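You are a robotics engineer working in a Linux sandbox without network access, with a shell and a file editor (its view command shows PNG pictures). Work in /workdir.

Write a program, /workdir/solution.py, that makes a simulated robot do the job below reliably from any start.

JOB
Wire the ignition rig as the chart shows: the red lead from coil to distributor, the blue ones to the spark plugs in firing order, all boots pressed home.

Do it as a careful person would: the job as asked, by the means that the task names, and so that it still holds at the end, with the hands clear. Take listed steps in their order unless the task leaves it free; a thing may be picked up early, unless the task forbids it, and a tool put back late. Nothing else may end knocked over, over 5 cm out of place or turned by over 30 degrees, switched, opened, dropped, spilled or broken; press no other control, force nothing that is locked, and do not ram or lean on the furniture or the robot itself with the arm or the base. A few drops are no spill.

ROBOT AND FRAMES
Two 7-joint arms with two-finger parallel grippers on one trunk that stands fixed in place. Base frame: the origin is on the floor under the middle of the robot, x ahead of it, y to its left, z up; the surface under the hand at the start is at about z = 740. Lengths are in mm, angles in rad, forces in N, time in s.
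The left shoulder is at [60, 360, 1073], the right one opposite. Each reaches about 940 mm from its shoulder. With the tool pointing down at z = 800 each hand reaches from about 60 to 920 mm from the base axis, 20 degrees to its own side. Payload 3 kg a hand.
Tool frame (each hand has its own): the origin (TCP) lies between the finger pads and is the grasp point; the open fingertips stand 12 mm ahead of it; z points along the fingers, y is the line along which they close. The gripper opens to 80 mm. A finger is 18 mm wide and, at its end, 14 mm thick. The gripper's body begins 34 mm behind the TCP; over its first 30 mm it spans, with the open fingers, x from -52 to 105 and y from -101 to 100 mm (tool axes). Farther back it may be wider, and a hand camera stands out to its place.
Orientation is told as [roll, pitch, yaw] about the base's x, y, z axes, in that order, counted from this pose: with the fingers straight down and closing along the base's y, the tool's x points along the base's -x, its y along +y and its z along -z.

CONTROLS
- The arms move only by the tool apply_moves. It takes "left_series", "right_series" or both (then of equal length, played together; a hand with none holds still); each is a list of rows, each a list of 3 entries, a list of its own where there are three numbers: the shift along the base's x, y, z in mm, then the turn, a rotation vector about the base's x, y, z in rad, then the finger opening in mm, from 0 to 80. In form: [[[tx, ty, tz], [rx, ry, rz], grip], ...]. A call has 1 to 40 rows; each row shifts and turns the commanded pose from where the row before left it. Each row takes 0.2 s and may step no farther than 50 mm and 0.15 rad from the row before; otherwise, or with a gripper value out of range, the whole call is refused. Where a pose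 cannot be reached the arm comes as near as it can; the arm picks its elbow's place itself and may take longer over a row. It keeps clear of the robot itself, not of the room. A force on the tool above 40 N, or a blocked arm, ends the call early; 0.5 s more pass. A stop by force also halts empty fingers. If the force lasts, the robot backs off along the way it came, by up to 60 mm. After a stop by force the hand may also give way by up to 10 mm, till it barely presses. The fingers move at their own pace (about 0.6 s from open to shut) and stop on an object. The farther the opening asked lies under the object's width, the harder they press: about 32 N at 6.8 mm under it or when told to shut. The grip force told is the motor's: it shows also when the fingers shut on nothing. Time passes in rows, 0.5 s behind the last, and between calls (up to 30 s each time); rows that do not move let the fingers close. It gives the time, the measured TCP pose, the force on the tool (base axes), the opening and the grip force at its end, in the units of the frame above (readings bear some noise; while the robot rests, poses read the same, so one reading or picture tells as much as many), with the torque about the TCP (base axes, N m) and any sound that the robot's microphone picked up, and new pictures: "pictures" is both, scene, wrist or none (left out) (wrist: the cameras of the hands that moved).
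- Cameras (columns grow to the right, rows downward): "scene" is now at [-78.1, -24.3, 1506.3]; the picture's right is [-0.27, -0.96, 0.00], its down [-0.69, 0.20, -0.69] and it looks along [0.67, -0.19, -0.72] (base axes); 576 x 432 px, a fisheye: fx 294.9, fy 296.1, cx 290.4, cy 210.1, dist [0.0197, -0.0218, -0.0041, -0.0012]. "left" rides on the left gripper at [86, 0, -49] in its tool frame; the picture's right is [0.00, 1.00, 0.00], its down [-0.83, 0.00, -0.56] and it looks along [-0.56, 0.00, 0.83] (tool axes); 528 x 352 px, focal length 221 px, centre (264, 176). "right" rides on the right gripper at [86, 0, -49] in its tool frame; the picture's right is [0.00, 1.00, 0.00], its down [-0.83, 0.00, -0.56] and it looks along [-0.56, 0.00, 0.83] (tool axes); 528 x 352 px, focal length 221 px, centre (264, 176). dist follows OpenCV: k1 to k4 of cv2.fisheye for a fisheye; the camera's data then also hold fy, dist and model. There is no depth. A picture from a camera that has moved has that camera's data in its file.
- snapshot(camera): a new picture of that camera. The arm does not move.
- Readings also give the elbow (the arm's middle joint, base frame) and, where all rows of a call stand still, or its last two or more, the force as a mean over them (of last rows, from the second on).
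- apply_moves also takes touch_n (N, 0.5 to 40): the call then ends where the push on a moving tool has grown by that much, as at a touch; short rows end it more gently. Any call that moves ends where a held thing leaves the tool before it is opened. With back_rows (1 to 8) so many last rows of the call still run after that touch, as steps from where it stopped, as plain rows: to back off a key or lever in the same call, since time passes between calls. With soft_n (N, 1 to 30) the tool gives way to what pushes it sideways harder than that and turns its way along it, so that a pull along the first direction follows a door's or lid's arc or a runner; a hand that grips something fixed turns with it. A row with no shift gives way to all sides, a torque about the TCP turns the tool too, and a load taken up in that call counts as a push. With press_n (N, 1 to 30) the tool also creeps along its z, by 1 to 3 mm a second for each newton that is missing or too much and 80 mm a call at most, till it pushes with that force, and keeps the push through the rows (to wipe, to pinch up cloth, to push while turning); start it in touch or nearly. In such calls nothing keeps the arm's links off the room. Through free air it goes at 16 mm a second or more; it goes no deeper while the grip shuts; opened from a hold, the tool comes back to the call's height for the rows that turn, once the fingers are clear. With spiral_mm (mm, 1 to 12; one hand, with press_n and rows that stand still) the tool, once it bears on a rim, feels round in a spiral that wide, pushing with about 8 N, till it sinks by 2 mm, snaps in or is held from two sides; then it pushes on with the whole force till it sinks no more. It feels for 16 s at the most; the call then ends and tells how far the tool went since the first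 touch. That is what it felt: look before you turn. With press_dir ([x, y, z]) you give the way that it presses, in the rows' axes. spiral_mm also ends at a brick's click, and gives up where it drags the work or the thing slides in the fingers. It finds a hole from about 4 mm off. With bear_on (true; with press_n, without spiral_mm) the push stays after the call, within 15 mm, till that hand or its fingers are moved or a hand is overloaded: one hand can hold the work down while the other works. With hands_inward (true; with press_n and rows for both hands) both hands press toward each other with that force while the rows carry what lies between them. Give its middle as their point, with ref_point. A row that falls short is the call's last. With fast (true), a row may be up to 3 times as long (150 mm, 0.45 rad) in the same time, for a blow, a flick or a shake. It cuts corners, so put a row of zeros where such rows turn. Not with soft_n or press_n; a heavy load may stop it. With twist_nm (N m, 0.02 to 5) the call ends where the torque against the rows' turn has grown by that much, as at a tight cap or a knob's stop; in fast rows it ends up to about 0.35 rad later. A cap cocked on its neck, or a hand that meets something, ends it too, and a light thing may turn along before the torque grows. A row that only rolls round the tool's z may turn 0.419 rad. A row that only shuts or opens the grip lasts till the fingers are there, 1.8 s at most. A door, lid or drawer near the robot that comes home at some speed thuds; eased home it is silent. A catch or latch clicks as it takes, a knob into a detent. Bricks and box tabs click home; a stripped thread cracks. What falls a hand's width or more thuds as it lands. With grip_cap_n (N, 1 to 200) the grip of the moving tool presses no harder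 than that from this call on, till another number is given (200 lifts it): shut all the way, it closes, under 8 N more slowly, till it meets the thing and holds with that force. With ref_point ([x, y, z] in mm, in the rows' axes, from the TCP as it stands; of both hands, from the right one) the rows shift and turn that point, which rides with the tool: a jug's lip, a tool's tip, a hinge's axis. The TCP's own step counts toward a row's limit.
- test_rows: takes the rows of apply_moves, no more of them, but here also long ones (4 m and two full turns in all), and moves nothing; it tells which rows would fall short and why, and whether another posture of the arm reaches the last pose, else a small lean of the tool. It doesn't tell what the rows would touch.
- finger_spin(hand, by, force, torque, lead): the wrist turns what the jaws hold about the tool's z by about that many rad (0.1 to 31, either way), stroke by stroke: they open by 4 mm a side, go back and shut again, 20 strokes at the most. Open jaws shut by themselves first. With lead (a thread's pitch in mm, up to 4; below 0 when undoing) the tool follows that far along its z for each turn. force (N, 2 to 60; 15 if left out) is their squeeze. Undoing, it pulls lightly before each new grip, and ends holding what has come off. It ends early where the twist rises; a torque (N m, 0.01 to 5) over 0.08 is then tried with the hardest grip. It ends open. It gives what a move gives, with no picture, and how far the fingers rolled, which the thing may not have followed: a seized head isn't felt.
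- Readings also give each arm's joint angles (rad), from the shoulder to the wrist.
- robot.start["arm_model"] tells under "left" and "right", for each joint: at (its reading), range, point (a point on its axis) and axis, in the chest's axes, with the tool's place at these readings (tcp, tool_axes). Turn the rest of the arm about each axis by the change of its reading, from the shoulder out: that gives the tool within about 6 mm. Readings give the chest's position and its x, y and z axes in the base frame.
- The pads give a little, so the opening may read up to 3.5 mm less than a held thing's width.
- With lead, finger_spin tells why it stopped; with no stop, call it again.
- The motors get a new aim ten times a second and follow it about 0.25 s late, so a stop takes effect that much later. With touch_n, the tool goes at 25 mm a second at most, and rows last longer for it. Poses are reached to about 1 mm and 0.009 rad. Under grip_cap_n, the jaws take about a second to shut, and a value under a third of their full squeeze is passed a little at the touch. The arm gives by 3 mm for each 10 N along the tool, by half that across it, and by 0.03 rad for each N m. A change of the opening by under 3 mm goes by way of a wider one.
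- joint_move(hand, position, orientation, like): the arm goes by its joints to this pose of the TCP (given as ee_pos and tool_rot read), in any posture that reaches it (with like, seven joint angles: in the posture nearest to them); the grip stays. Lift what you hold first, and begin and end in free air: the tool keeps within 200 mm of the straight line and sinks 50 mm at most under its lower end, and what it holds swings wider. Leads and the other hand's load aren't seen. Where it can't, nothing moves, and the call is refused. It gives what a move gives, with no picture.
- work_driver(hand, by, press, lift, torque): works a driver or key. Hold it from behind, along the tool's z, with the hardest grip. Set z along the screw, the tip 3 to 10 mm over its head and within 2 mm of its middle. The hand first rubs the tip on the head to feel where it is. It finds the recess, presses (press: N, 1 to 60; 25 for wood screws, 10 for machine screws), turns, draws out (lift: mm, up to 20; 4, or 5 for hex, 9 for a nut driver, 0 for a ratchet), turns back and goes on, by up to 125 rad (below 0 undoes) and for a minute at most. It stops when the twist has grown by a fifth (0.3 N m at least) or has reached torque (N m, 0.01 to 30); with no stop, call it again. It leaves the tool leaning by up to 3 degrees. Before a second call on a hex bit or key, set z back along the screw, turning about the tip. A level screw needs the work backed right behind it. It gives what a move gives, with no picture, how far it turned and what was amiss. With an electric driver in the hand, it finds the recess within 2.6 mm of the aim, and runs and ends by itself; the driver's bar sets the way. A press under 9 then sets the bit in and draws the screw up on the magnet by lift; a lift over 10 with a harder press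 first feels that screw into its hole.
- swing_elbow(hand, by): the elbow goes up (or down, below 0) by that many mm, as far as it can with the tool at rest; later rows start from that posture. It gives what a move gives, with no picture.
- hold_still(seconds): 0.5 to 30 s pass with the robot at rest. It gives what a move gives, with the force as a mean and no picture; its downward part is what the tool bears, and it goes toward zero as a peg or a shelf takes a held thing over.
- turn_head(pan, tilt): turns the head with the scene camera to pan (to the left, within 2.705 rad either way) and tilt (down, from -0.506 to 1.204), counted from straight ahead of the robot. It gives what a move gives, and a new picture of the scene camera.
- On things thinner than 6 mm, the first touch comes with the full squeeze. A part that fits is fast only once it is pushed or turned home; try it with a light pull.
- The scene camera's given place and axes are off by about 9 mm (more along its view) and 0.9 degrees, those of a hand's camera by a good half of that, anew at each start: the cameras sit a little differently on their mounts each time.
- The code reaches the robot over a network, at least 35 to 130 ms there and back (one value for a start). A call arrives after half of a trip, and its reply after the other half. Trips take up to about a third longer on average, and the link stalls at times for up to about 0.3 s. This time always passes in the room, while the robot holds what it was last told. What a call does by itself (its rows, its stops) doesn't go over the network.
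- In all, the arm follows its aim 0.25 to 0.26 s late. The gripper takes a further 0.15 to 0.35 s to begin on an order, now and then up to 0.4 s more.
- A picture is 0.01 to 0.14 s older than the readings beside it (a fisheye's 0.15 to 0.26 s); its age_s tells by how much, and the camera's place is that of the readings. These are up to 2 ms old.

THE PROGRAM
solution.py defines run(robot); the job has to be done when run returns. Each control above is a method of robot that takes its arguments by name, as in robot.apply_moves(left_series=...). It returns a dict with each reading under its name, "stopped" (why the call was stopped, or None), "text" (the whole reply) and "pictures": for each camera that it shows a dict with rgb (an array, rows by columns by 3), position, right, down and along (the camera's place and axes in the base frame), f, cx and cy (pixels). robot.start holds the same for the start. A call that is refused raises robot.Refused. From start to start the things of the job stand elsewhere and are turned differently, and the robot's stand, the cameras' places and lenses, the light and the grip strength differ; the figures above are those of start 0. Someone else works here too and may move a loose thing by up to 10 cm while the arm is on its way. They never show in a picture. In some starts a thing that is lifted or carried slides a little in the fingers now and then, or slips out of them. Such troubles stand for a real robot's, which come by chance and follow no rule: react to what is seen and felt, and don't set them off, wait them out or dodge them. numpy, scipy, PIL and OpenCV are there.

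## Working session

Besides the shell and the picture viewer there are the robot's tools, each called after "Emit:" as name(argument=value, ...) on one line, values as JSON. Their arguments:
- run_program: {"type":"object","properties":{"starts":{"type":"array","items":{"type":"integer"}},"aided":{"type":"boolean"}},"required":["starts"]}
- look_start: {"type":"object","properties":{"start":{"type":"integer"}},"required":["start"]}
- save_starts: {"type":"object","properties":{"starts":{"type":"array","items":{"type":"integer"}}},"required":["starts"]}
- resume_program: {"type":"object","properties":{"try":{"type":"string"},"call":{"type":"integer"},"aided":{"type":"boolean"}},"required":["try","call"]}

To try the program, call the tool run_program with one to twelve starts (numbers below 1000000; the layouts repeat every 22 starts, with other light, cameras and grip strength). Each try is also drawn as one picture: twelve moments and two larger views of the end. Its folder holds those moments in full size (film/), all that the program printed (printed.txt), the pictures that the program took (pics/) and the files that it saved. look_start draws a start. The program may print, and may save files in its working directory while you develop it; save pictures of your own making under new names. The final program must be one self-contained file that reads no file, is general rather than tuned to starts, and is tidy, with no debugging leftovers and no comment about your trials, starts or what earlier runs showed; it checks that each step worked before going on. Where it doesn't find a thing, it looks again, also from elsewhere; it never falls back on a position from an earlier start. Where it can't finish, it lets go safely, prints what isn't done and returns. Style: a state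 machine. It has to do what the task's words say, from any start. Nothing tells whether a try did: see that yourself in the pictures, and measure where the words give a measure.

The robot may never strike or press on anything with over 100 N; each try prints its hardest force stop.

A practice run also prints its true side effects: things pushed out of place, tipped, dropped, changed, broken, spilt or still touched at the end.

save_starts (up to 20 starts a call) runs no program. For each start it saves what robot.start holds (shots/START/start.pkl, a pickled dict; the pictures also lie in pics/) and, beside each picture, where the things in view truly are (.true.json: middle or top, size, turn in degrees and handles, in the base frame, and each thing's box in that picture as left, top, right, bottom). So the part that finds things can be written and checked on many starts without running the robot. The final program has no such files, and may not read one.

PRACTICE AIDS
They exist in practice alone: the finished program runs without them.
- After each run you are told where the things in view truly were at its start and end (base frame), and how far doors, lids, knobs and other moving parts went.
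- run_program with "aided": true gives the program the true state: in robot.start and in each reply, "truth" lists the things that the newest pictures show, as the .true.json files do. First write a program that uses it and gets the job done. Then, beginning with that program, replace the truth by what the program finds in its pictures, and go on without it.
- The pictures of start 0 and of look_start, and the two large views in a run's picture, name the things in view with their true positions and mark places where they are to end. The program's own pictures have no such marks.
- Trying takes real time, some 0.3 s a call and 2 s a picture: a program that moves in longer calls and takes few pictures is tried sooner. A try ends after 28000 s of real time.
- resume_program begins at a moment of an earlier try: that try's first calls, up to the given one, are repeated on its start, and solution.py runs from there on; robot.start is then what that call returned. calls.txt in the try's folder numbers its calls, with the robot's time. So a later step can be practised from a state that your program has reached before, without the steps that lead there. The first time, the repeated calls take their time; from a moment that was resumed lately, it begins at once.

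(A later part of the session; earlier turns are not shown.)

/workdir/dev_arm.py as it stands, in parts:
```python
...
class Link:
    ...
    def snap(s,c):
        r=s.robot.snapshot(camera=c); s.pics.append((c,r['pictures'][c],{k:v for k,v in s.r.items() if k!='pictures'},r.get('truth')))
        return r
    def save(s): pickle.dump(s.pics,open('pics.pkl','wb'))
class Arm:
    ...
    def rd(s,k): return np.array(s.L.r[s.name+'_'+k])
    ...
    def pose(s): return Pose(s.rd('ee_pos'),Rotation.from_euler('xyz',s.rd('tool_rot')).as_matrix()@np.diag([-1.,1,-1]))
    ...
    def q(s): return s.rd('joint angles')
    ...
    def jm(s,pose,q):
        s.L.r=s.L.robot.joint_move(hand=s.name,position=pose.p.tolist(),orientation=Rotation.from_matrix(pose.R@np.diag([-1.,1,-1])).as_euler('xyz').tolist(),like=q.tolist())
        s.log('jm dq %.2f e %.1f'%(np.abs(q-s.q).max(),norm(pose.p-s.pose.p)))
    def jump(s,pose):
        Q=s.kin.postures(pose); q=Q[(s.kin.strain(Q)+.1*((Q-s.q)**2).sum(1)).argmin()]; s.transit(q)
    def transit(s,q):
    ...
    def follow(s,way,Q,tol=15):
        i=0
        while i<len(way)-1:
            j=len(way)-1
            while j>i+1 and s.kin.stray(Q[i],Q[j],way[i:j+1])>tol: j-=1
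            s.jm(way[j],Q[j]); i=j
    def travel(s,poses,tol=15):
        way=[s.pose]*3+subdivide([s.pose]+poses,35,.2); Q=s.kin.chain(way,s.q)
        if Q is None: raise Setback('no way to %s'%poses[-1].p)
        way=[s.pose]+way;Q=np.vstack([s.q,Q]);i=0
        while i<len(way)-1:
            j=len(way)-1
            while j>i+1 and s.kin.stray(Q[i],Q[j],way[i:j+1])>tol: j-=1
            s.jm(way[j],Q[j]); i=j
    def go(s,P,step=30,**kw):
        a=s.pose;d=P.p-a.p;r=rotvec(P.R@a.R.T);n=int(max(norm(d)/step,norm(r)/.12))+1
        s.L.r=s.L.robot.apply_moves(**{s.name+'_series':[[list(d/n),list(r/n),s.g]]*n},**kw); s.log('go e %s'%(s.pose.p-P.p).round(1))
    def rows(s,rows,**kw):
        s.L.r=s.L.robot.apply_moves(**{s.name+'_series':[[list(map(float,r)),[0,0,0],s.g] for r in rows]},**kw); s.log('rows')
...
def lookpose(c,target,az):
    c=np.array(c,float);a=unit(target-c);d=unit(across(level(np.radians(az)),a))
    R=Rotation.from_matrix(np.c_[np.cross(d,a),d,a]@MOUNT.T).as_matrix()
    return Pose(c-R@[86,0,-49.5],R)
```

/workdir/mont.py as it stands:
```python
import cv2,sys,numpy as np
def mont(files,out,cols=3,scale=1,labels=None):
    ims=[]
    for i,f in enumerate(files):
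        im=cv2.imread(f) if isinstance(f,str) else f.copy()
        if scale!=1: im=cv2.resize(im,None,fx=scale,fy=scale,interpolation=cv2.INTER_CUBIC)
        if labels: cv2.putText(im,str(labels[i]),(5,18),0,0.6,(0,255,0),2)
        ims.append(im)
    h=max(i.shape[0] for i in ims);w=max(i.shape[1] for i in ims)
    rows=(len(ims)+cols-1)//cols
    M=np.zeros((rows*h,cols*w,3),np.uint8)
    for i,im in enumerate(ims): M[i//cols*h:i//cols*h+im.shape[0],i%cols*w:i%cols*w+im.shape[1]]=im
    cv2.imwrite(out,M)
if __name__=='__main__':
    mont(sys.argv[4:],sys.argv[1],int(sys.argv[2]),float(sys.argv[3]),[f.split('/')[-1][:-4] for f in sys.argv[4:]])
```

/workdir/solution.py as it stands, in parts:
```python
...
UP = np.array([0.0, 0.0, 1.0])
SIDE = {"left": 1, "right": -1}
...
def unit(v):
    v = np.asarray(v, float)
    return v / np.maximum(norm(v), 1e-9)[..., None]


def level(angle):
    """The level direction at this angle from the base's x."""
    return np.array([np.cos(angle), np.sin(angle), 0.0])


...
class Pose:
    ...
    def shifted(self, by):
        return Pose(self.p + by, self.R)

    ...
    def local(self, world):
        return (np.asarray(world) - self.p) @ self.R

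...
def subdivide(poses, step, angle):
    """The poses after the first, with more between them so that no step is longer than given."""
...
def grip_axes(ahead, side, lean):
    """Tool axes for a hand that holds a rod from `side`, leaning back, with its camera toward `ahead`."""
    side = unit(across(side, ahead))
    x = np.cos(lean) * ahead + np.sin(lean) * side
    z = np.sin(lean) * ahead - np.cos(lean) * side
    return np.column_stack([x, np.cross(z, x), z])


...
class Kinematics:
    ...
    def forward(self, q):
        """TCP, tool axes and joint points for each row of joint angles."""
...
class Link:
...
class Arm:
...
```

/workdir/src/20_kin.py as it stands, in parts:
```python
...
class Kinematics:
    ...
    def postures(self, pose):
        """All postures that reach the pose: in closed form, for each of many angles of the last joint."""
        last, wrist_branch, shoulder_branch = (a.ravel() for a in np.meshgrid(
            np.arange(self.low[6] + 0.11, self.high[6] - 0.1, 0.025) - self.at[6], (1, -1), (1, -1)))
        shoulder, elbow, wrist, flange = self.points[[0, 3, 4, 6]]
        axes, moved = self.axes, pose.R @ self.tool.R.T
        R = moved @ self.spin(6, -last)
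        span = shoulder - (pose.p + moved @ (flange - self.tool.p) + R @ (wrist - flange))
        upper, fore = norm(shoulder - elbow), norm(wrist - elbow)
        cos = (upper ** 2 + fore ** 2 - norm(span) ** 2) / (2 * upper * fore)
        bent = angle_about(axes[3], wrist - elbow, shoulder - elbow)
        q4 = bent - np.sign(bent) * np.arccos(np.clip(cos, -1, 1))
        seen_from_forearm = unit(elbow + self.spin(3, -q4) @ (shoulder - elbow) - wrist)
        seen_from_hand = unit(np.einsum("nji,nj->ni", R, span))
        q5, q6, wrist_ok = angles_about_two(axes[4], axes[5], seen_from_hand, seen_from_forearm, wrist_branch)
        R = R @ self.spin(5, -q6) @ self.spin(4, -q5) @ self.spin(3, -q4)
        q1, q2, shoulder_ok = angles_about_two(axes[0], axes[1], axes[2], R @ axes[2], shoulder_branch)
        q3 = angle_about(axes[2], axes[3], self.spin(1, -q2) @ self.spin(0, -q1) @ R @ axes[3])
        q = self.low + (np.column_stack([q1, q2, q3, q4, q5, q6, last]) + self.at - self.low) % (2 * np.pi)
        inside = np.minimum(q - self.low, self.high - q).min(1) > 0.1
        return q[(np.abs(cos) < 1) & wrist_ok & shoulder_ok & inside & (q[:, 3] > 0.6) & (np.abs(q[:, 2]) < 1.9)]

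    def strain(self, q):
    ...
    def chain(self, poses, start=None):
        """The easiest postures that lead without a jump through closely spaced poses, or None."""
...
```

View /workdir/v/m1.png

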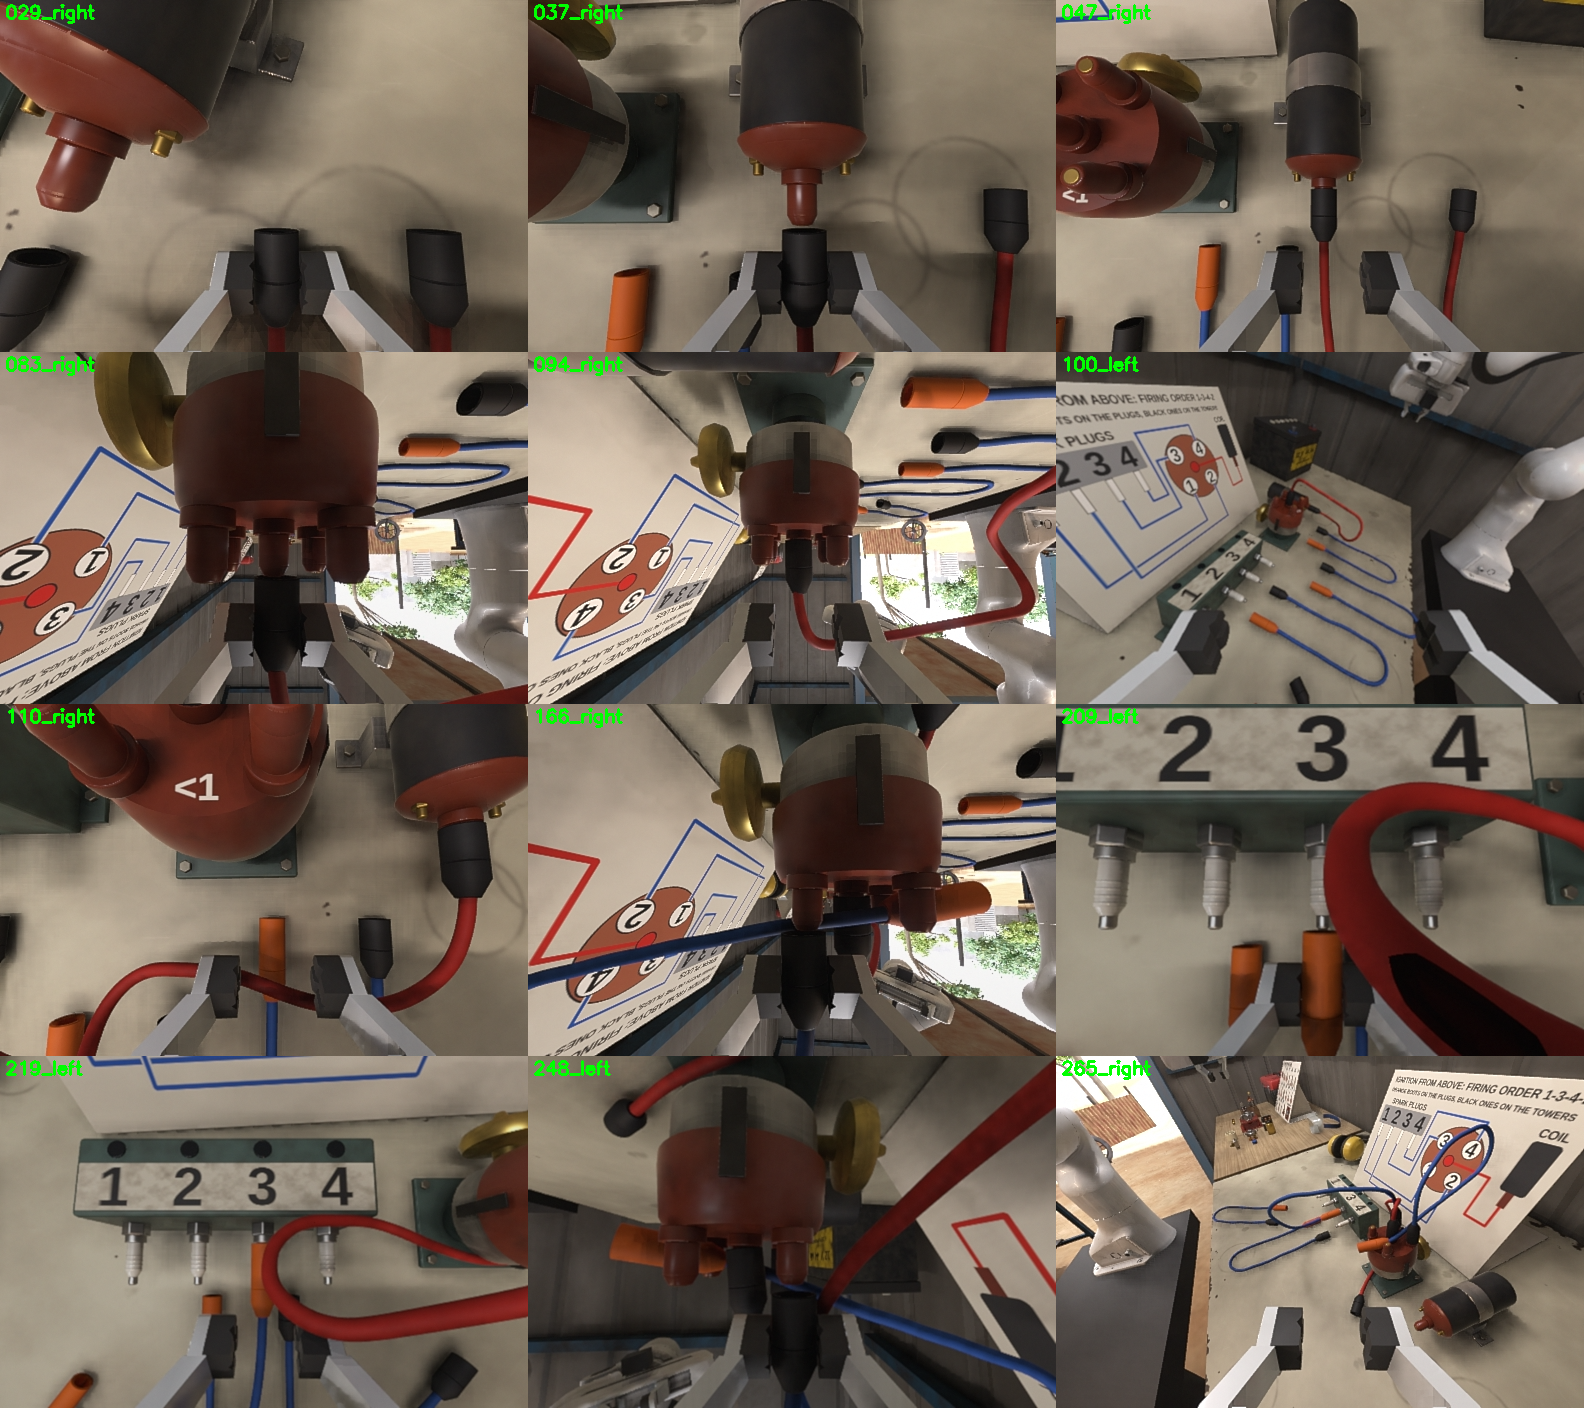

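View /workdir/v/m2.png

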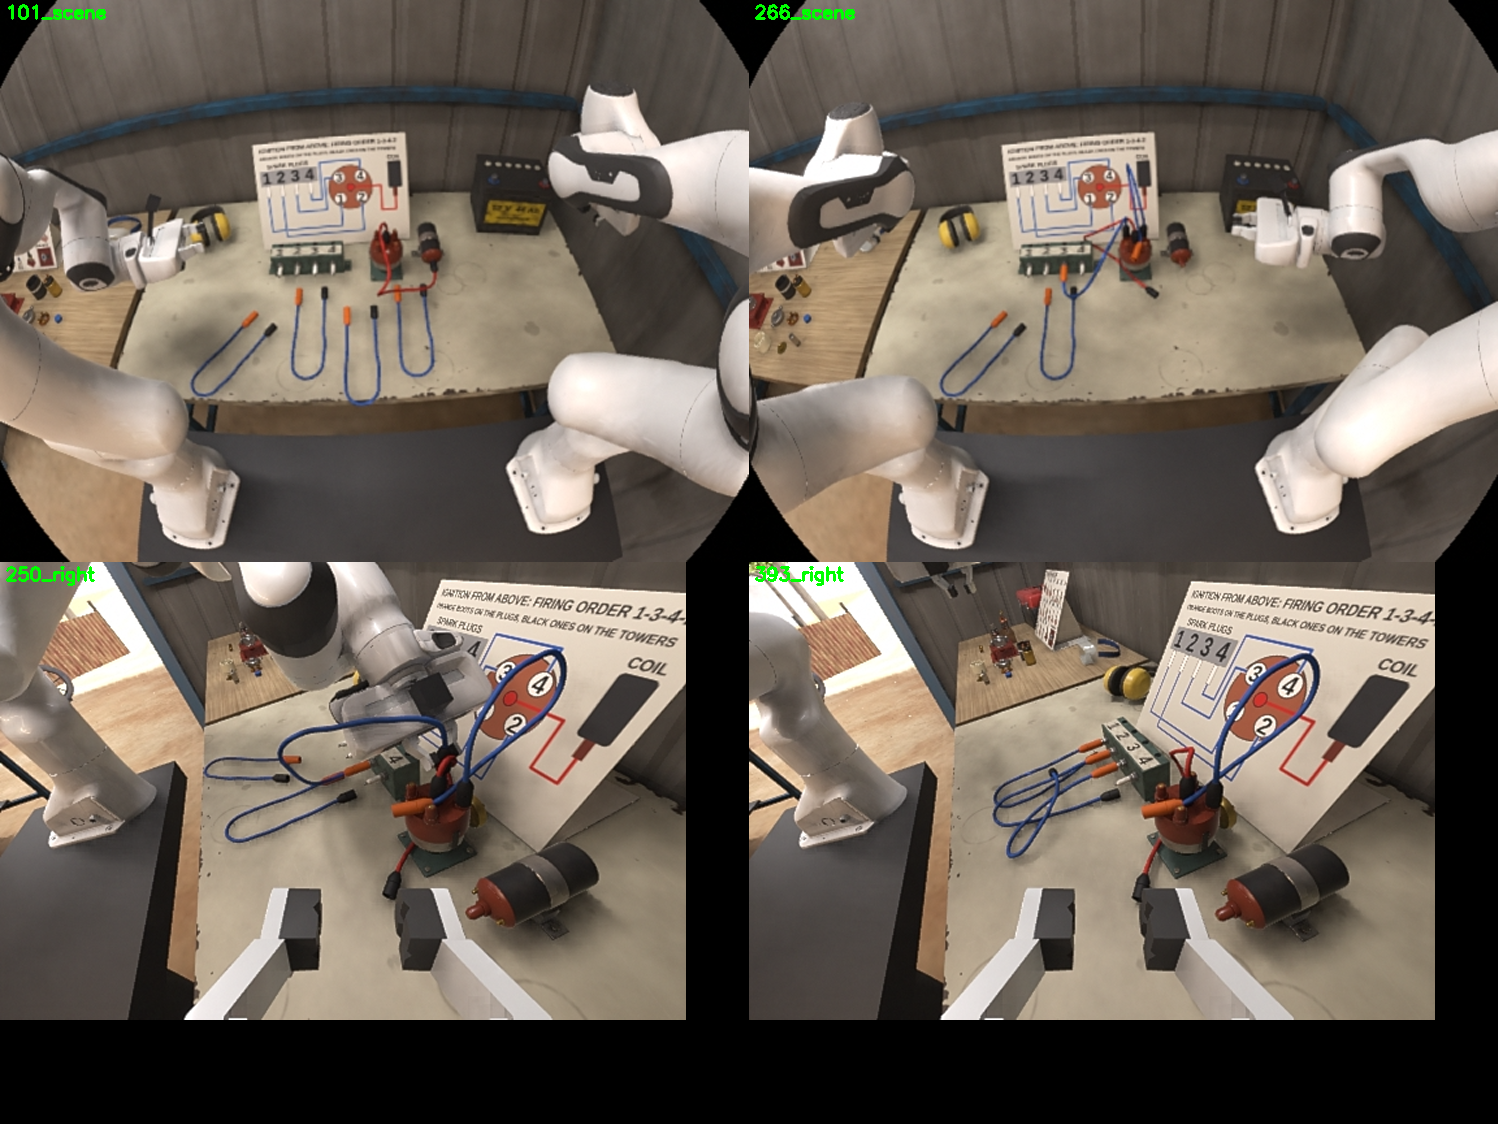

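```bash
cd /workdir
grep -n pop runs/011_start2/printed.txt | cut -c1-160; grep -n '=====' runs/011_start2/printed.txt | tr '\n' ' '; sed -n 262,285p runs/011_start2/printed.txt | cut -c1-110; python3 - <<'E'
from solution import *
class Rb: start=pickle.load(open('shots/2/start.pkl','rb'))
L=Link(Rb);a=Arm(L,'right')
p,R,J=a.kin.forward(np.array([[-1.6,.9,1.8,2.5,-1.7,.8,-2.1],[-1.4,.9,1.6,2.5,-2,.6,-1.9],[-1.1,.9,1.1,2.4,-2.5,.5,-1.5],[-1,1,1,2.3,-2.7,.5,-1.3]]))
print(J[:,2:5].round()); print(a.kin.low,a.kin.high)
P=pickle.load(open('runs/011_start2/pics.pkl','rb'))
print([(k,v) for k,v in P[3][2].items() if 'hard' in k or 'stops' in k]);print([(k,v) for k,v in P[-1][2].items() if 'hard' in k or 'stops' in k])
for i in (9,19,59):
  print(i,P[i][0])
  for t in P[i][3]:
    if 'lead' in t['name']: print({k:v for k,v in t.items() if k!='box'})
E
```

```text
105:129 r rows [545.7  85.7 795.2] F [-20.4  -9.9   6.1] w 0.1 [ 0.5  0.7  0.3  1.9 -1.7  0.6 -1. ]  pop
300:361 r jm dq 0.11 e 0.4 [ 556.2  -34.9 1070.3] F [ 0.7 -0.3  1.1] w 21.2 [ 1.3  0.2 -0.5  1.9  2.3 -0.5 -2.4]  pop
9:===== K 46:===== C 84:===== P4 116:===== T4 154:===== P3 191:===== T3 229:===== P2 264:===== T2 306:===== P1 347:===== T1 310 l jm dq 0.00 e 0.4 [ 429.9  450.3 1079.7] F [ 0.4 -0.4 -0.9] w 24.2 [ 0.2 -0.6 -0.3  2.7 -0.5  1.  -1.8]  
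   truth orange plug boot [559.0, 169.0, 785.0] -90.0 90
===== T2
   truth black tower boot [545.0, 94.0, 749.0] -97.0 90
transit 15 low 969.0 959 box [ 399.  317. 1025.] [ 449.  451. 1080.]
312 l jm dq 0.02 e 0.2 [ 401.5  406.9 1036.3] F [-0.4  0.1  0.4] w 24.2 [ 0.  -0.5 -0.3  2.6  0.1  1.2 -0.9]  
314 l jm dq 0.02 e 0.6 [ 407.1  340.5 1025.3] F [ 0.1  0.3 -0.1] w 24.2 [-0.1 -0.3 -0.3  2.6  0.8  1.4 -0. ]  
316 l jm dq 0.02 e 0.3 [ 448.7  319.2 1034.7] F [-0.5  0.4  1.1] w 24.2 [-0.1 -0.2 -0.3  2.7  1.4  1.6  0.9]  
317 r rows [ 453.  -248.5 1028.1] F [-0.1  0.4  0.2] w 30.5 [ 0.6 -0.3 -0.8  2.8  1.5  1.2  0.8]  
transit 21 low 973.0 963 box [ 452. -249.  997.] [ 551.   94. 1055.]
320 r jm dq 0.03 e 0.6 [ 470.2 -187.7  997.1] F [-0.6  0.6 -0.4] w 30.5 [ 0.8 -0.2 -0.6  2.5  0.7  1.  -0. ]  
322 r jm dq 0.12 e 0.4 [ 533.7  -92.4 1017.2] F [-0.1 -0.7  0.6] w 30.5 [ 0.9  0.  -0.4  2.2 -0.1  0.8 -0.8]  
323 r jm dq 0.01 e 0.6 [ 542.2   94.8 1055.7] F [0.8 0.8 0. ] w 30.5 [ 1.2  0.2 -0.4  2.  -0.8  0.7 -1.6]  
325 r jm dq 0.06 e 0.8 [541.7  94.2 838.3] F [ 0.1 -0.4  0.7] w 30.5 [ 1.6  0.8 -0.8  2.  -0.5  0.2 -1.5]  
326 r jm dq 0.07 e 1.1 [541.2  94.  807.2] F [ 0.6 -0.1  2.7] w 30.2 [ 1.6  0.9 -0.8  2.  -0.3  0.1 -1.6]  
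328 r jm dq 0.03 e 39.1 [541.3  95.7 805.6] F [-3.7 -2.9  5.7] w 29.7 [ 1.6  0.9 -0.8  2.  -0.3  0.1 -1.6] sto
329 r go e [-0.6  2.7 44.5] [541.4  97.1 805. ] F [-1.3 -3.1  5.5] w 33.3 [ 1.6  0.9 -0.8  2.  -0.3  0.1 -1.5]
332 r go e [-1.1  3.1 47.9] [540.9  97.5 804.4] F [-2.5 -3.7  7. ] w 31.4 [ 1.6  0.9 -0.8  2.  -0.3  0.1 -1.5]
333 r rows [541.6  98.2 802. ] F [-0.7  0.2  0.4] w 0.1 [ 1.6  0.9 -0.8  2.  -0.3  0.1 -1.5]  
334 r go e [-0.4 -1.3  0.6] [541.6  93.1 807.1] F [-0.2  0.  -0.4] w 0.1 [ 1.6  0.9 -0.8  2.  -0.4  0.1 -1.6] 
337 r jm dq 0.07 e 5.9 [522.3  32.4 846.2] F [ 15.9   8.9 -10.9] w 0.1 [ 1.7  0.8 -0.8  2.2  0.8  0.1 -2. ]  
338 r jm dq 0.74 e 70.4 [530.5  14.6 854.9] F [ 17.8   9.8 -16.4] w 0.1 [ 1.8  0.8 -0.9  2.2  1.1  0.1 -2. ] s
339 r jm dq 1.20 e 179.2 [534.8  -2.2 854.4] F [ 17.    8.8 -14.7] w 0.1 [ 1.8  0.9 -1.   2.2  1.1  0.1 -1.9] 
341 r jm dq 0.99 e 93.1 [548.6 -33.3 858.3] F [ 12.1  11.3 -11.4] w 0.1 [ 1.8  1.  -1.   2.2  1.3  0.2 -1.6] s
[[[  53. -607. 1269.]
  [ 134. -598. 1284.]
  [ 429. -362. 1176.]]

 [[ 102. -604. 1269.]
  [ 183. -588. 1271.]
  [ 439. -333. 1118.]]

 [[ 172. -581. 1269.]
  [ 248. -568. 1240.]
  [ 463. -360.  985.]]

 [[ 204. -584. 1244.]
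  [ 275. -566. 1206.]
  [ 482. -357.  946.]]]
[-2.86234 -1.72788 -2.86234  0.10472 -2.86234 -0.57596 -3.64774] [2.86234 1.72788 2.86234 3.03687 2.86234 3.12414 2.07694]
[('hardest press of base, trunk or arm so far', '38 N'), ('stops so far', 5)]
[('hardest press of base, trunk or arm so far', '38 N'), ('stops so far', '38, the hardest at 61 N')]
9 left
{'name': 'blue ignition lead', 'centre': [332.0, 336.0, 744.0], 'corners': [[249.0, 373.0, 744.0], [406.0, 241.0, 749.0], [434.0, 302.0, 748.0], [277.0, 410.0, 744.0]], 'top_z': 749.0}
{'name': 'blue ignition lead', 'centre': [391.0, 133.0, 744.0], 'corners': [[303.0, 159.0, 744.0], [303.0, 113.0, 744.0], [508.0, 101.0, 749.0], [494.0, 167.0, 748.0]], 'top_z': 749.0}
{'name': 'blue ignition lead', 'centre': [327.0, 11.0, 744.0], 'corners': [[239.0, 37.0, 743.0], [239.0, -8.0, 743.0], [443.0, -22.0, 749.0], [430.0, 45.0, 748.0]], 'top_z': 749.0}
{'name': 'blue ignition lead', 'centre': [386.0, -114.0, 744.0], 'corners': [[298.0, -132.0, 744.0], [502.0, -149.0, 749.0], [490.0, -82.0, 748.0], [299.0, -87.0, 744.0]], 'top_z': 749.0}
{'name': 'red ignition lead', 'centre': [439.0, -234.0, 754.0], 'corners': [[349.0, -208.0, 747.0], [348.0, -255.0, 743.0], [551.0, -298.0, 749.0], [550.0, -180.0, 785.0]], 'top_z': 785.0}
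19 right
{'name': 'blue ignition lead', 'centre': [332.0, 336.0, 744.0], 'corners': [[249.0, 373.0, 744.0], [406.0, 241.0, 749.0], [434.0, 302.0, 748.0], [277.0, 410.0, 744.0]], 'top_z': 749.0}
{'name': 'blue ignition lead', 'centre': [391.0, 133.0, 744.0], 'corners': [[303.0, 159.0, 744.0], [303.0, 113.0, 744.0], [508.0, 101.0, 749.0], [494.0, 167.0, 748.0]], 'top_z': 749.0}
{'name': 'blue ignition lead', 'centre': [327.0, 11.0, 744.0], 'corners': [[239.0, 37.0, 743.0], [239.0, -8.0, 743.0], [443.0, -22.0, 749.0], [430.0, 45.0, 748.0]], 'top_z': 749.0}
{'name': 'blue ignition lead', 'centre': [386.0, -114.0, 744.0], 'corners': [[298.0, -132.0, 744.0], [502.0, -149.0, 749.0], [490.0, -82.0, 748.0], [299.0, -87.0, 744.0]], 'top_z': 749.0}
{'name': 'red ignition lead', 'centre': [502.0, -78.0, 856.0], 'corners': [[431.0, -39.0, 872.0], [550.0, -179.0, 784.0], [608.0, -61.0, 877.0], [432.0, -31.0, 857.0]], 'top_z': 918.0}
59 left
{'name': 'blue ignition lead', 'centre': [332.0, 336.0, 744.0], 'corners': [[249.0, 373.0, 744.0], [406.0, 241.0, 749.0], [434.0, 302.0, 748.0], [277.0, 410.0, 744.0]], 'top_z': 749.0}
{'name': 'blue ignition lead', 'centre': [391.0, 133.0, 744.0], 'corners': [[303.0, 159.0, 744.0], [303.0, 113.0, 744.0], [508.0, 101.0, 749.0], [494.0, 167.0, 748.0]], 'top_z': 749.0}
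{'name': 'blue ignition lead', 'centre': [512.0, 36.0, 893.0], 'corners': [[442.0, 58.0, 896.0], [604.0, -35.0, 945.0], [631.0, -38.0, 897.0], [536.0, 123.0, 785.0]], 'top_z': 953.0}
{'name': 'blue ignition lead', 'centre': [691.0, -61.0, 918.0], 'corners': [[592.0, -72.0, 849.0], [592.0, -72.0, 849.0], [778.0, -49.0, 934.0], [778.0, -47.0, 942.0]], 'top_z': 978.0}
{'name': 'red ignition lead', 'centre': [643.0, -10.0, 793.0], 'corners': [[531.0, -84.0, 753.0], [531.0, -84.0, 753.0], [707.0, 53.0, 759.0], [702.0, 62.0, 781.0]], 'top_z': 891.0}
```

```bash
cd /workdir && python3 - <<'E'
s=open('src/20_kin.py').read()
s=s.replace('''        return q[(np.abs(cos) < 1) & wrist_ok & shoulder_ok & inside & (q[:, 3] > 0.6) & (np.abs(q[:, 2]) < 1.9)]
''','''        q = q[(np.abs(cos) < 1) & wrist_ok & shoulder_ok & inside & (q[:, 3] > 0.6) & (np.abs(q[:, 2]) < 1.9)]
        return q[self.forward(q)[2][:, 2:4, 1].min(1) > -490]
''')
open('src/20_kin.py','w').write(s)
E
cat > dev_run.py <<'E'
RIG=dict(C=[657.3,-209.0,858.6],K=[619.2,-329.6,785.5],P1=[607,65.9,785],P2=[607,19.8,785],P3=[607,-26.4,785],P4=[607,-72.4,785],T1=[634.6,-186.4,858.6],T2=[634.6,-231.6,858.6],T3=[680,-186.4,858.6],T4=[680,-231.6,858.6])
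RIG={k:np.array(v)+[-50,150,0] for k,v in RIG.items()}
X=level(0);C0=RIG['C']*[1,1,0]
def run(robot):
    L=Link(robot);A={h:Arm(L,h) for h in SIDE}
    def park(a): a.jump(Pose(np.array([430,a.side*450,1080]),grip_axes(level(a.side*1.2),UP,.3)))
    for a in A.values(): park(a)
    robot.turn_head(pan=-0.05,tilt=0.85)
    def boot(i,j,hint=X):
        T=L.snap('scene')['truth']; k=[n for n,t in enumerate(T) if 'lead' in t['name']][i]; B=[t for t in T[k+1:k+3] if 'boot' in t['name']]
        if len(B)<2: print('hidden',B)
        t=B[min(j,len(B)-1)]; y=np.radians(t['yaw']+90);d=level(y); print('   truth',t['name'],t['centre']-C0,t['yaw']+90,t['tilt'])
        return np.array(t['centre']),d*np.sign(d@hint)
    def job(h,i,j,tgt,az=None,lean=.72,hint=X,via=[]):
        print('=====',tgt,az)
        a=A[h];c,d=boot(i,j,hint);R=grip_axes(d,UP,lean); half=25 if j and i<4 else 18
        G=Pose(np.r_[c[:2],756.5 if lean>.5 else 755]-d*(3 if half==18 else 0),R); off=G.local(c)
        a.g=30; a.rows([[0,0,0]])
        if isinstance(tgt,str):
            tip=RIG[tgt]
            if az is None: ax=X;R=grip_axes(X,UP,lean)
            else: ax=-UP;R=grip_axes(ax,level(np.radians(az)),lean)
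            E=Pose(tip-ax*half-R@off,R)
            carry=[E.shifted(-40*X+10*UP)] if az is None else [E.shifted([-120,a.side*40,80]),E.shifted(UP*50)]
        else:
            E=Pose(C0+np.r_[tgt,G.p[2]+1],grip_axes(level(np.radians(az)),UP,lean)); carry=[E.shifted(UP*50),E]
        carry=[Pose(C0+v[:3],grip_axes(level(np.radians(v[3])),UP,lean)) for v in via]+carry
        W1=subdivide([G.shifted(UP*330),G.shifted(UP*50)],35,.2);W2=subdivide([G.shifted(UP*50)]+carry,35,.2)
        Q=a.kin.chain(W1+W2); a.transit(Q[0]); a.follow(W1,Q)
        a.jm(G.shifted(UP*10),a.q); a.go(G.shifted(UP*4),4); a.go(G,2)
        a.g=0; a.rows([[0,0,0]]); a.go(G.shifted(UP*50))
        a.follow([a.pose]+W2,Q[len(W1)-1:])
        if isinstance(tgt,str):
            a.go(E.shifted(-ax*14));a.go(E.shifted(-ax*8));a.go(E.shifted(-ax*3))
            depth=16 if half==18 else 28
            a.rows([ax*2]*((depth+3)//2))
            for k in range(6):
                if a.L.r.get('heard') or a.rd('force')@ax<-24: break
                a.rows([ax*1.5]*2)
            a.rows([-ax*1.5]*3)
        a.g=24; a.rows([[0,0,0]]); P=a.pose
        a.go(P.shifted(-P.R[:,2]*30))
        a.travel([Pose(np.r_[a.pose.p[:2],1070],P.R)]); L.snap(h); park(a); boot(i,0)
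    try:
        job('left',2,1,'P3',lean=.2)
        job('right',2,0,[-280,-60],-90,lean=.2)
        job('right',2,0,[-130,-170],-45,lean=.2,hint=level(-1))
        job('left',0,1,'P1',lean=.2)
        job('left',0,0,[-130,450],45,lean=.2,via=[[-150,250,900,0]])
        job('left',0,0,[-280,520],90,lean=.2,hint=level(1))
    finally: L.save()
E
cat src/10* src/20* dev_arm.py dev_run.py > solution.py; sed -i 's/^        print(.%.0f.%r/        if r["stopped"] or r.get("heard"): print('"'"'%.0f'"'"'%r/' solution.py
```

```text
(no output)
```

Emit:
run_program(starts=[2], aided=true)

```text
start 2: the program crashed; ended at 181 s after 142 calls; force stops 0; side effects: none; picture: runs/012_start2/film.png
truly, at the start (base frame, mm): blue ignition lead middle [332.0, 336.0, 744.0]; black tower boot middle [419.0, 231.0, 749.0], turned -127.0 degrees; orange plug boot middle [453.0, 288.0, 748.0], turned -127.0 degrees; blue ignition lead middle [391.0, 133.0, 744.0]; black tower boot middle [524.0, 101.0, 749.0], turned -90.0 degrees; orange plug boot middle [517.0, 167.0, 748.0], turned -90.0 degrees; blue ignition lead middle [327.0, 11.0, 744.0]; black tower boot middle [459.0, -22.0, 749.0], turned -90.0 degrees; orange plug boot middle [453.0, 44.0, 748.0], turned -90.0 degrees; blue ignition lead middle [386.0, -114.0, 744.0]; black tower boot middle [518.0, -149.0, 749.0], turned -91.0 degrees; orange plug boot middle [513.0, -83.0, 748.0], turned -91.0 degrees; red ignition lead middle [446.0, -316.0, 744.0]; black tower boot middle [580.0, -308.0, 749.0], turned -72.0 degrees; black tower boot middle [560.0, -245.0, 749.0], turned -72.0 degrees; wiring chart middle [800.0, 78.0, 873.0], turned -87.0 degrees
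truly, at the end (base frame, mm): blue ignition lead middle [436.0, 215.0, 763.0]; black tower boot middle [526.0, 313.0, 752.0], turned -38.0 degrees; orange plug boot middle [560.0, 215.0, 785.0], turned -90.0 degrees; blue ignition lead middle [406.0, 128.0, 744.0]; black tower boot middle [531.0, 91.0, 749.0], turned -93.0 degrees; orange plug boot middle [533.0, 114.0, 748.0], turned -110.0 degrees; blue ignition lead middle [421.0, 20.0, 757.0]; black tower boot middle [475.0, -164.0, 751.0], turned -156.0 degrees; orange plug boot middle [559.0, 123.0, 784.0], turned -90.0 degrees; blue ignition lead middle [385.0, -113.0, 744.0]; black tower boot middle [515.0, -144.0, 749.0], turned -91.0 degrees; orange plug boot middle [513.0, -83.0, 748.0], turned -91.0 degrees; red ignition lead middle [446.0, -316.0, 744.0]; black tower boot middle [580.0, -308.0, 749.0], turned -72.0 degrees; black tower boot middle [560.0, -245.0, 749.0], turned -72.0 degrees
   truth orange plug boot [-154.3  103.   748. ] 0.0 90
transit 0 low 1042.0 1030 box [ 430.   44. 1054.] [ 491.  450. 1082.]
35 l rows [559.8 123.3 791.3] F [-14.1   0.2   3.2] w 16.3 [ 0.4  0.5  0.   2.3 -0.4  0.2 -2.3]  snap
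transit 0 low 1058.0 1030 box [ 430.  122. 1070.] [ 554.  450. 1085.]
   truth black tower boot [-130.3   27.   749. ] -44.0 90
===== [-280, -60] -90
   truth black tower boot [-130.3   27.   749. ] -44.0 90
transit 0 low 1042.0 1030 box [ 430. -450. 1054.] [ 511.  -30. 1095.]
transit 0 low 1058.0 1030 box [ 327. -450. 1069.] [ 436. -113. 1081.]
   truth black tower boot [-277.3  -58.   750. ] 266.0 87
===== [-130, -170] -45
   truth black tower boot [-277.3  -58.   750. ] 266.0 87
transit 0 low 1042.0 1030 box [ 330. -450. 1054.] [ 437. -114. 1079.]
transit 0 low 1058.0 1030 box [ 430. -450. 1069.] [ 475. -224. 1080.]
   truth black tower boot [-132.3 -105.   751. ] -64.0 86
===== P1 None
   truth orange plug boot [-154.3  347.   748. ] -37.0 90
transit 9 low 1042.0 1030 box [ 430.  288. 1054.] [ 453.  451. 1086.]
122 l rows [560.6 215.3 791.4] F [-11.4   0.8   0.9] w 16.5 [ 2.1 -1.2 -1.9  2.3 -1.7  1.  -1.9]  snap
transit 0 low 1059.0 1030 box [ 430.  218. 1070.] [ 554.  450. 1102.]
   truth black tower boot [-111.3  198.   749. ] -21.0 90
===== [-130, 450] 45
   truth black tower boot [-111.3  198.   749. ] -21.0 90
transit 0 low 1042.0 1030 box [ 430.  140. 1054.] [ 496.  450. 1079.]
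transit 0 low 1058.0 1030 box [ 430.  386. 1070.] [ 473.  450. 1080.]
   truth black tower boot [-109.3  393.   752. ] 65.0 80
===== [-280, 520] 90
   truth black tower boot [-109.3  393.   752. ] 65.0 80
transit 0 low 1042.0 1030 box [ 430.  331. 1054.] [ 497.  450. 1080.]
Traceback (most recent call last):
  File "solution.py", line 308, in run
    job('left',0,0,[-280,520],90,lean=.2,hint=level(1))
    ~~~^^^^^^^^^^^^^^^^^^^^^^^^^^^^^^^^^^^^^^^^^^^^^^^^
  File "solution.py", line 301, in job
    a.travel([Pose(np.r_[a.pose.p[:2],1070],P.R)]); L.snap(h); park(a); boot(i,0)
    ~~~~~~~~^^^^^^^^^^^^^^^^^^^^^^^^^^^^^^^^^^^^^^
  File "solution.py", line 243, in travel
    if Q is None: raise Setback('no way to %s'%poses[-1].p)
                  ^^^^^^^^^^^^^^^^^^^^^^^^^^^^^^^^^^^^^^^^^
<run_path>.Setback: no way to [ 326.4  455.9 1070. ]
```

```bash
cd /workdir && P=runs/012_start2/pics; ls $P/*.png | xargs -n1 basename | tr '\n' ' '; python3 - <<'E'
import glob,cv2
from mont import mont
f=sorted(glob.glob('runs/012_start2/pics/*scene.png'))[3::2]
mont([cv2.imread(x)[150:330,110:460] for x in f]+[cv2.imread(sorted(glob.glob('runs/012_start2/film/*'))[-3])[100:330,110:460]],'v/m1.png',2,2)
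E
```

```text
000_left.png 000_right.png 000_scene.png 009_scene.png 010_scene.png 038_left.png 041_scene.png 042_scene.png 063_right.png 066_scene.png 067_scene.png 087_right.png 091_scene.png 092_scene.png 120_left.png 123_scene.png 124_scene.png 146_left.png 149_scene.png 150_scene.png 
```

View /workdir/v/m1.png

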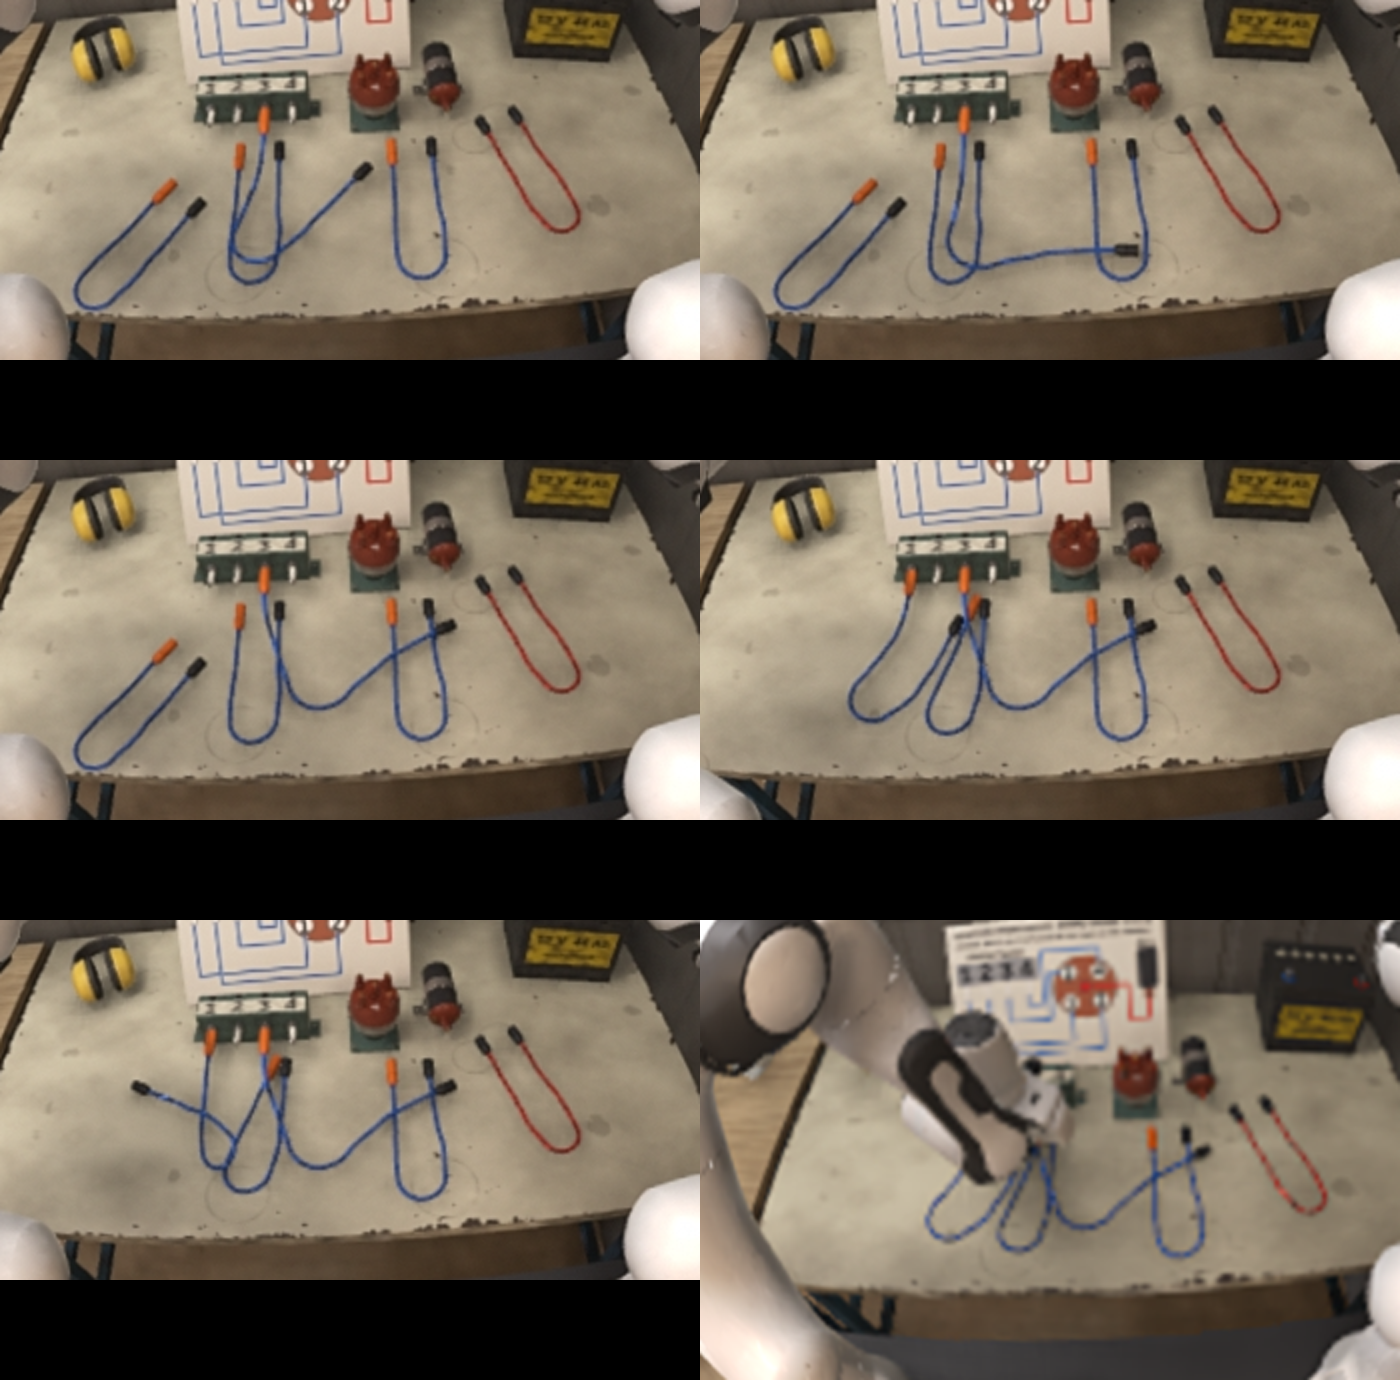

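```bash
cd /workdir
cat > dev_run.py <<'E'
X=level(0);C0=np.array([607.3,-59,0])
def run(robot):
    L=Link(robot);A={h:Arm(L,h) for h in SIDE}
    def park(a): a.jump(Pose(np.array([430,a.side*450,1080]),grip_axes(level(a.side*1.2),UP,.3)))
    for a in A.values(): park(a)
    robot.turn_head(pan=-0.05,tilt=0.85)
    a=A['left'];o=A['right'];o.jump(lookpose([430,-200,1000],np.array([400,100,850]),-90))
    G=Pose(np.array([517,167,755.]),grip_axes(X,UP,.2));a.g=30;a.rows([[0,0,0]])
    W1=subdivide([G.shifted(UP*330),G.shifted(UP*10)],35,.2)
    Q=a.kin.chain(W1); a.transit(Q[0]); a.follow(W1,Q); a.go(G,2);a.g=0;a.rows([[0,0,0]])
    def see():
        T=L.snap('right')['truth']; P=a.pose.p
        for t in T:
            if 'lead' in t['name'] and t['top_z']>780: print('  lead',(np.array(t['corners'])-P).round().tolist())
            if 'black' in t['name'] and 20<t['centre'][1]<220: print('  black',(np.array(t['centre'])-P).round(),t['yaw']+90,t['tilt'],t['centre'][2])
    for z,pitch in [(60,0),(120,0),(180,0),(260,0),(260,.5),(260,-.4)]:
        a.travel([Pose(G.p+UP*z,grip_axes(unit([np.cos(pitch),0,np.sin(pitch)]),UP,.2))]); print(z,pitch); see(); robot.hold_still(seconds=1.3); see()
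    L.save()
E
cat > mk.sh <<'E'
cat src/10* src/20* dev_arm.py dev_run.py > solution.py; sed -i 's/^        print(.%.0f.%r/        if r["stopped"] or r.get("heard"): print('"'"'%.0f'"'"'%r/' solution.py
E
sh mk.sh
```

```text
(no output)
```

Emit:
run_program(starts=[2], aided=true)

```text
start 2: the program ran to its end; ended at 56 s after 44 calls; force stops 0; side effects: ig lead1 b is still touched; picture: runs/013_start2/film.png
truly, at the start (base frame, mm): blue ignition lead middle [332.0, 336.0, 744.0]; black tower boot middle [419.0, 231.0, 749.0], turned -127.0 degrees; orange plug boot middle [453.0, 288.0, 748.0], turned -127.0 degrees; blue ignition lead middle [391.0, 133.0, 744.0]; black tower boot middle [524.0, 101.0, 749.0], turned -90.0 degrees; orange plug boot middle [517.0, 167.0, 748.0], turned -90.0 degrees; blue ignition lead middle [327.0, 11.0, 744.0]; black tower boot middle [459.0, -22.0, 749.0], turned -90.0 degrees; orange plug boot middle [453.0, 44.0, 748.0], turned -90.0 degrees; blue ignition lead middle [386.0, -114.0, 744.0]; black tower boot middle [518.0, -149.0, 749.0], turned -91.0 degrees; orange plug boot middle [513.0, -83.0, 748.0], turned -91.0 degrees; red ignition lead middle [446.0, -316.0, 744.0]; black tower boot middle [580.0, -308.0, 749.0], turned -72.0 degrees; black tower boot middle [560.0, -245.0, 749.0], turned -72.0 degrees; wiring chart middle [800.0, 78.0, 873.0], turned -87.0 degrees
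truly, at the end (base frame, mm): blue ignition lead middle [332.0, 336.0, 744.0]; black tower boot middle [419.0, 231.0, 749.0], turned -127.0 degrees; orange plug boot middle [453.0, 288.0, 748.0], turned -127.0 degrees; blue ignition lead middle [378.0, 146.0, 928.0]; black tower boot middle [444.0, 99.0, 760.0], turned -159.0 degrees; orange plug boot middle [514.0, 167.0, 1010.0], turned -91.0 degrees; blue ignition lead middle [327.0, 11.0, 744.0]; black tower boot middle [459.0, -22.0, 749.0], turned -90.0 degrees; orange plug boot middle [453.0, 44.0, 748.0], turned -90.0 degrees; blue ignition lead middle [386.0, -114.0, 744.0]; black tower boot middle [518.0, -149.0, 749.0], turned -91.0 degrees; orange plug boot middle [513.0, -83.0, 748.0], turned -91.0 degrees; red ignition lead middle [446.0, -316.0, 744.0]; wiring chart middle [800.0, 78.0, 873.0], turned -87.0 degrees
transit 0 low 1044.0 1030 box [ 430.  222. 1056.] [ 559.  450. 1083.]
transit 0 low 1009.0 999 box [ 430. -450. 1021.] [ 539. -281. 1080.]
transit 15 low 840.0 830 box [ 390. -450.  922.] [ 430. -140. 1080.]
transit 0 low 1041.0 1030 box [ 430.  167. 1053.] [ 517.  450. 1080.]
60 0
  lead [[-207.0, -51.0, -70.0], [-9.0, -69.0, -66.0], [-24.0, -0.0, -5.0], [-209.0, -1.0, -56.0]]
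  black [  7. -69. -65.] 1.0 90 750.0
  lead [[-207.0, -51.0, -70.0], [-9.0, -69.0, -66.0], [-24.0, -0.0, -5.0], [-209.0, -1.0, -56.0]]
  black [  7. -69. -65.] 1.0 90 750.0
120 0
  lead [[-205.0, -21.0, -106.0], [-7.0, -71.0, -124.0], [-24.0, -0.0, -5.0], [-201.0, 15.0, -78.0]]
  black [   9.  -73. -125.] -10.0 86 750.0
  lead [[-205.0, -22.0, -105.0], [-7.0, -71.0, -124.0], [-24.0, -0.0, -5.0], [-201.0, 15.0, -78.0]]
  black [   9.  -73. -125.] -10.0 86 750.0
180 0
  lead [[-196.0, -27.0, -122.0], [-4.0, -73.0, -176.0], [-24.0, -0.0, -6.0], [-196.0, 7.0, -88.0]]
  black [  12.  -75. -182.] -25.0 73 754.0
  lead [[-196.0, -27.0, -122.0], [-4.0, -73.0, -176.0], [-24.0, -0.0, -6.0], [-196.0, 7.0, -88.0]]
  black [  12.  -75. -182.] -25.0 73 754.0
260 0
  lead [[-190.0, -16.0, -140.0], [-21.0, -72.0, -247.0], [-24.0, 0.0, -5.0], [-192.0, 8.0, -109.0]]
  black [  -8.  -74. -257.] -60.0 53 758.0
  lead [[-192.0, -14.0, -139.0], [-25.0, -72.0, -247.0], [-24.0, 2.0, -5.0], [-193.0, 12.0, -107.0]]
  black [ -12.  -74. -257.] -61.0 52 758.0
260 0.5
  lead [[-187.0, 8.0, -159.0], [-27.0, -70.0, -249.0], [-19.0, 0.0, -16.0], [-181.0, 40.0, -125.0]]
  black [ -14.  -73. -257.] -54.0 58 758.0
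  lead [[-187.0, 8.0, -159.0], [-27.0, -70.0, -249.0], [-19.0, 0.0, -16.0], [-181.0, 40.0, -125.0]]
  black [ -14.  -73. -257.] -54.0 58 758.0
260 -0.4
  lead [[-205.0, -27.0, -99.0], [-71.0, -67.0, -242.0], [-24.0, -0.0, 5.0], [-207.0, -1.0, -60.0]]
  black [ -62.  -69. -255.] -68.0 34 760.0
  lead [[-210.0, -24.0, -94.0], [-82.0, -66.0, -241.0], [-24.0, -0.0, 5.0], [-210.0, 3.0, -55.0]]
  black [ -73.  -68. -255.] -69.0 32 760.0
```

```bash
cd /workdir && python3 mont.py v/m1.png 3 1 $(ls runs/013_start2/pics/*right.png | sed -n '3~2p')
```

```text
(no output)
```

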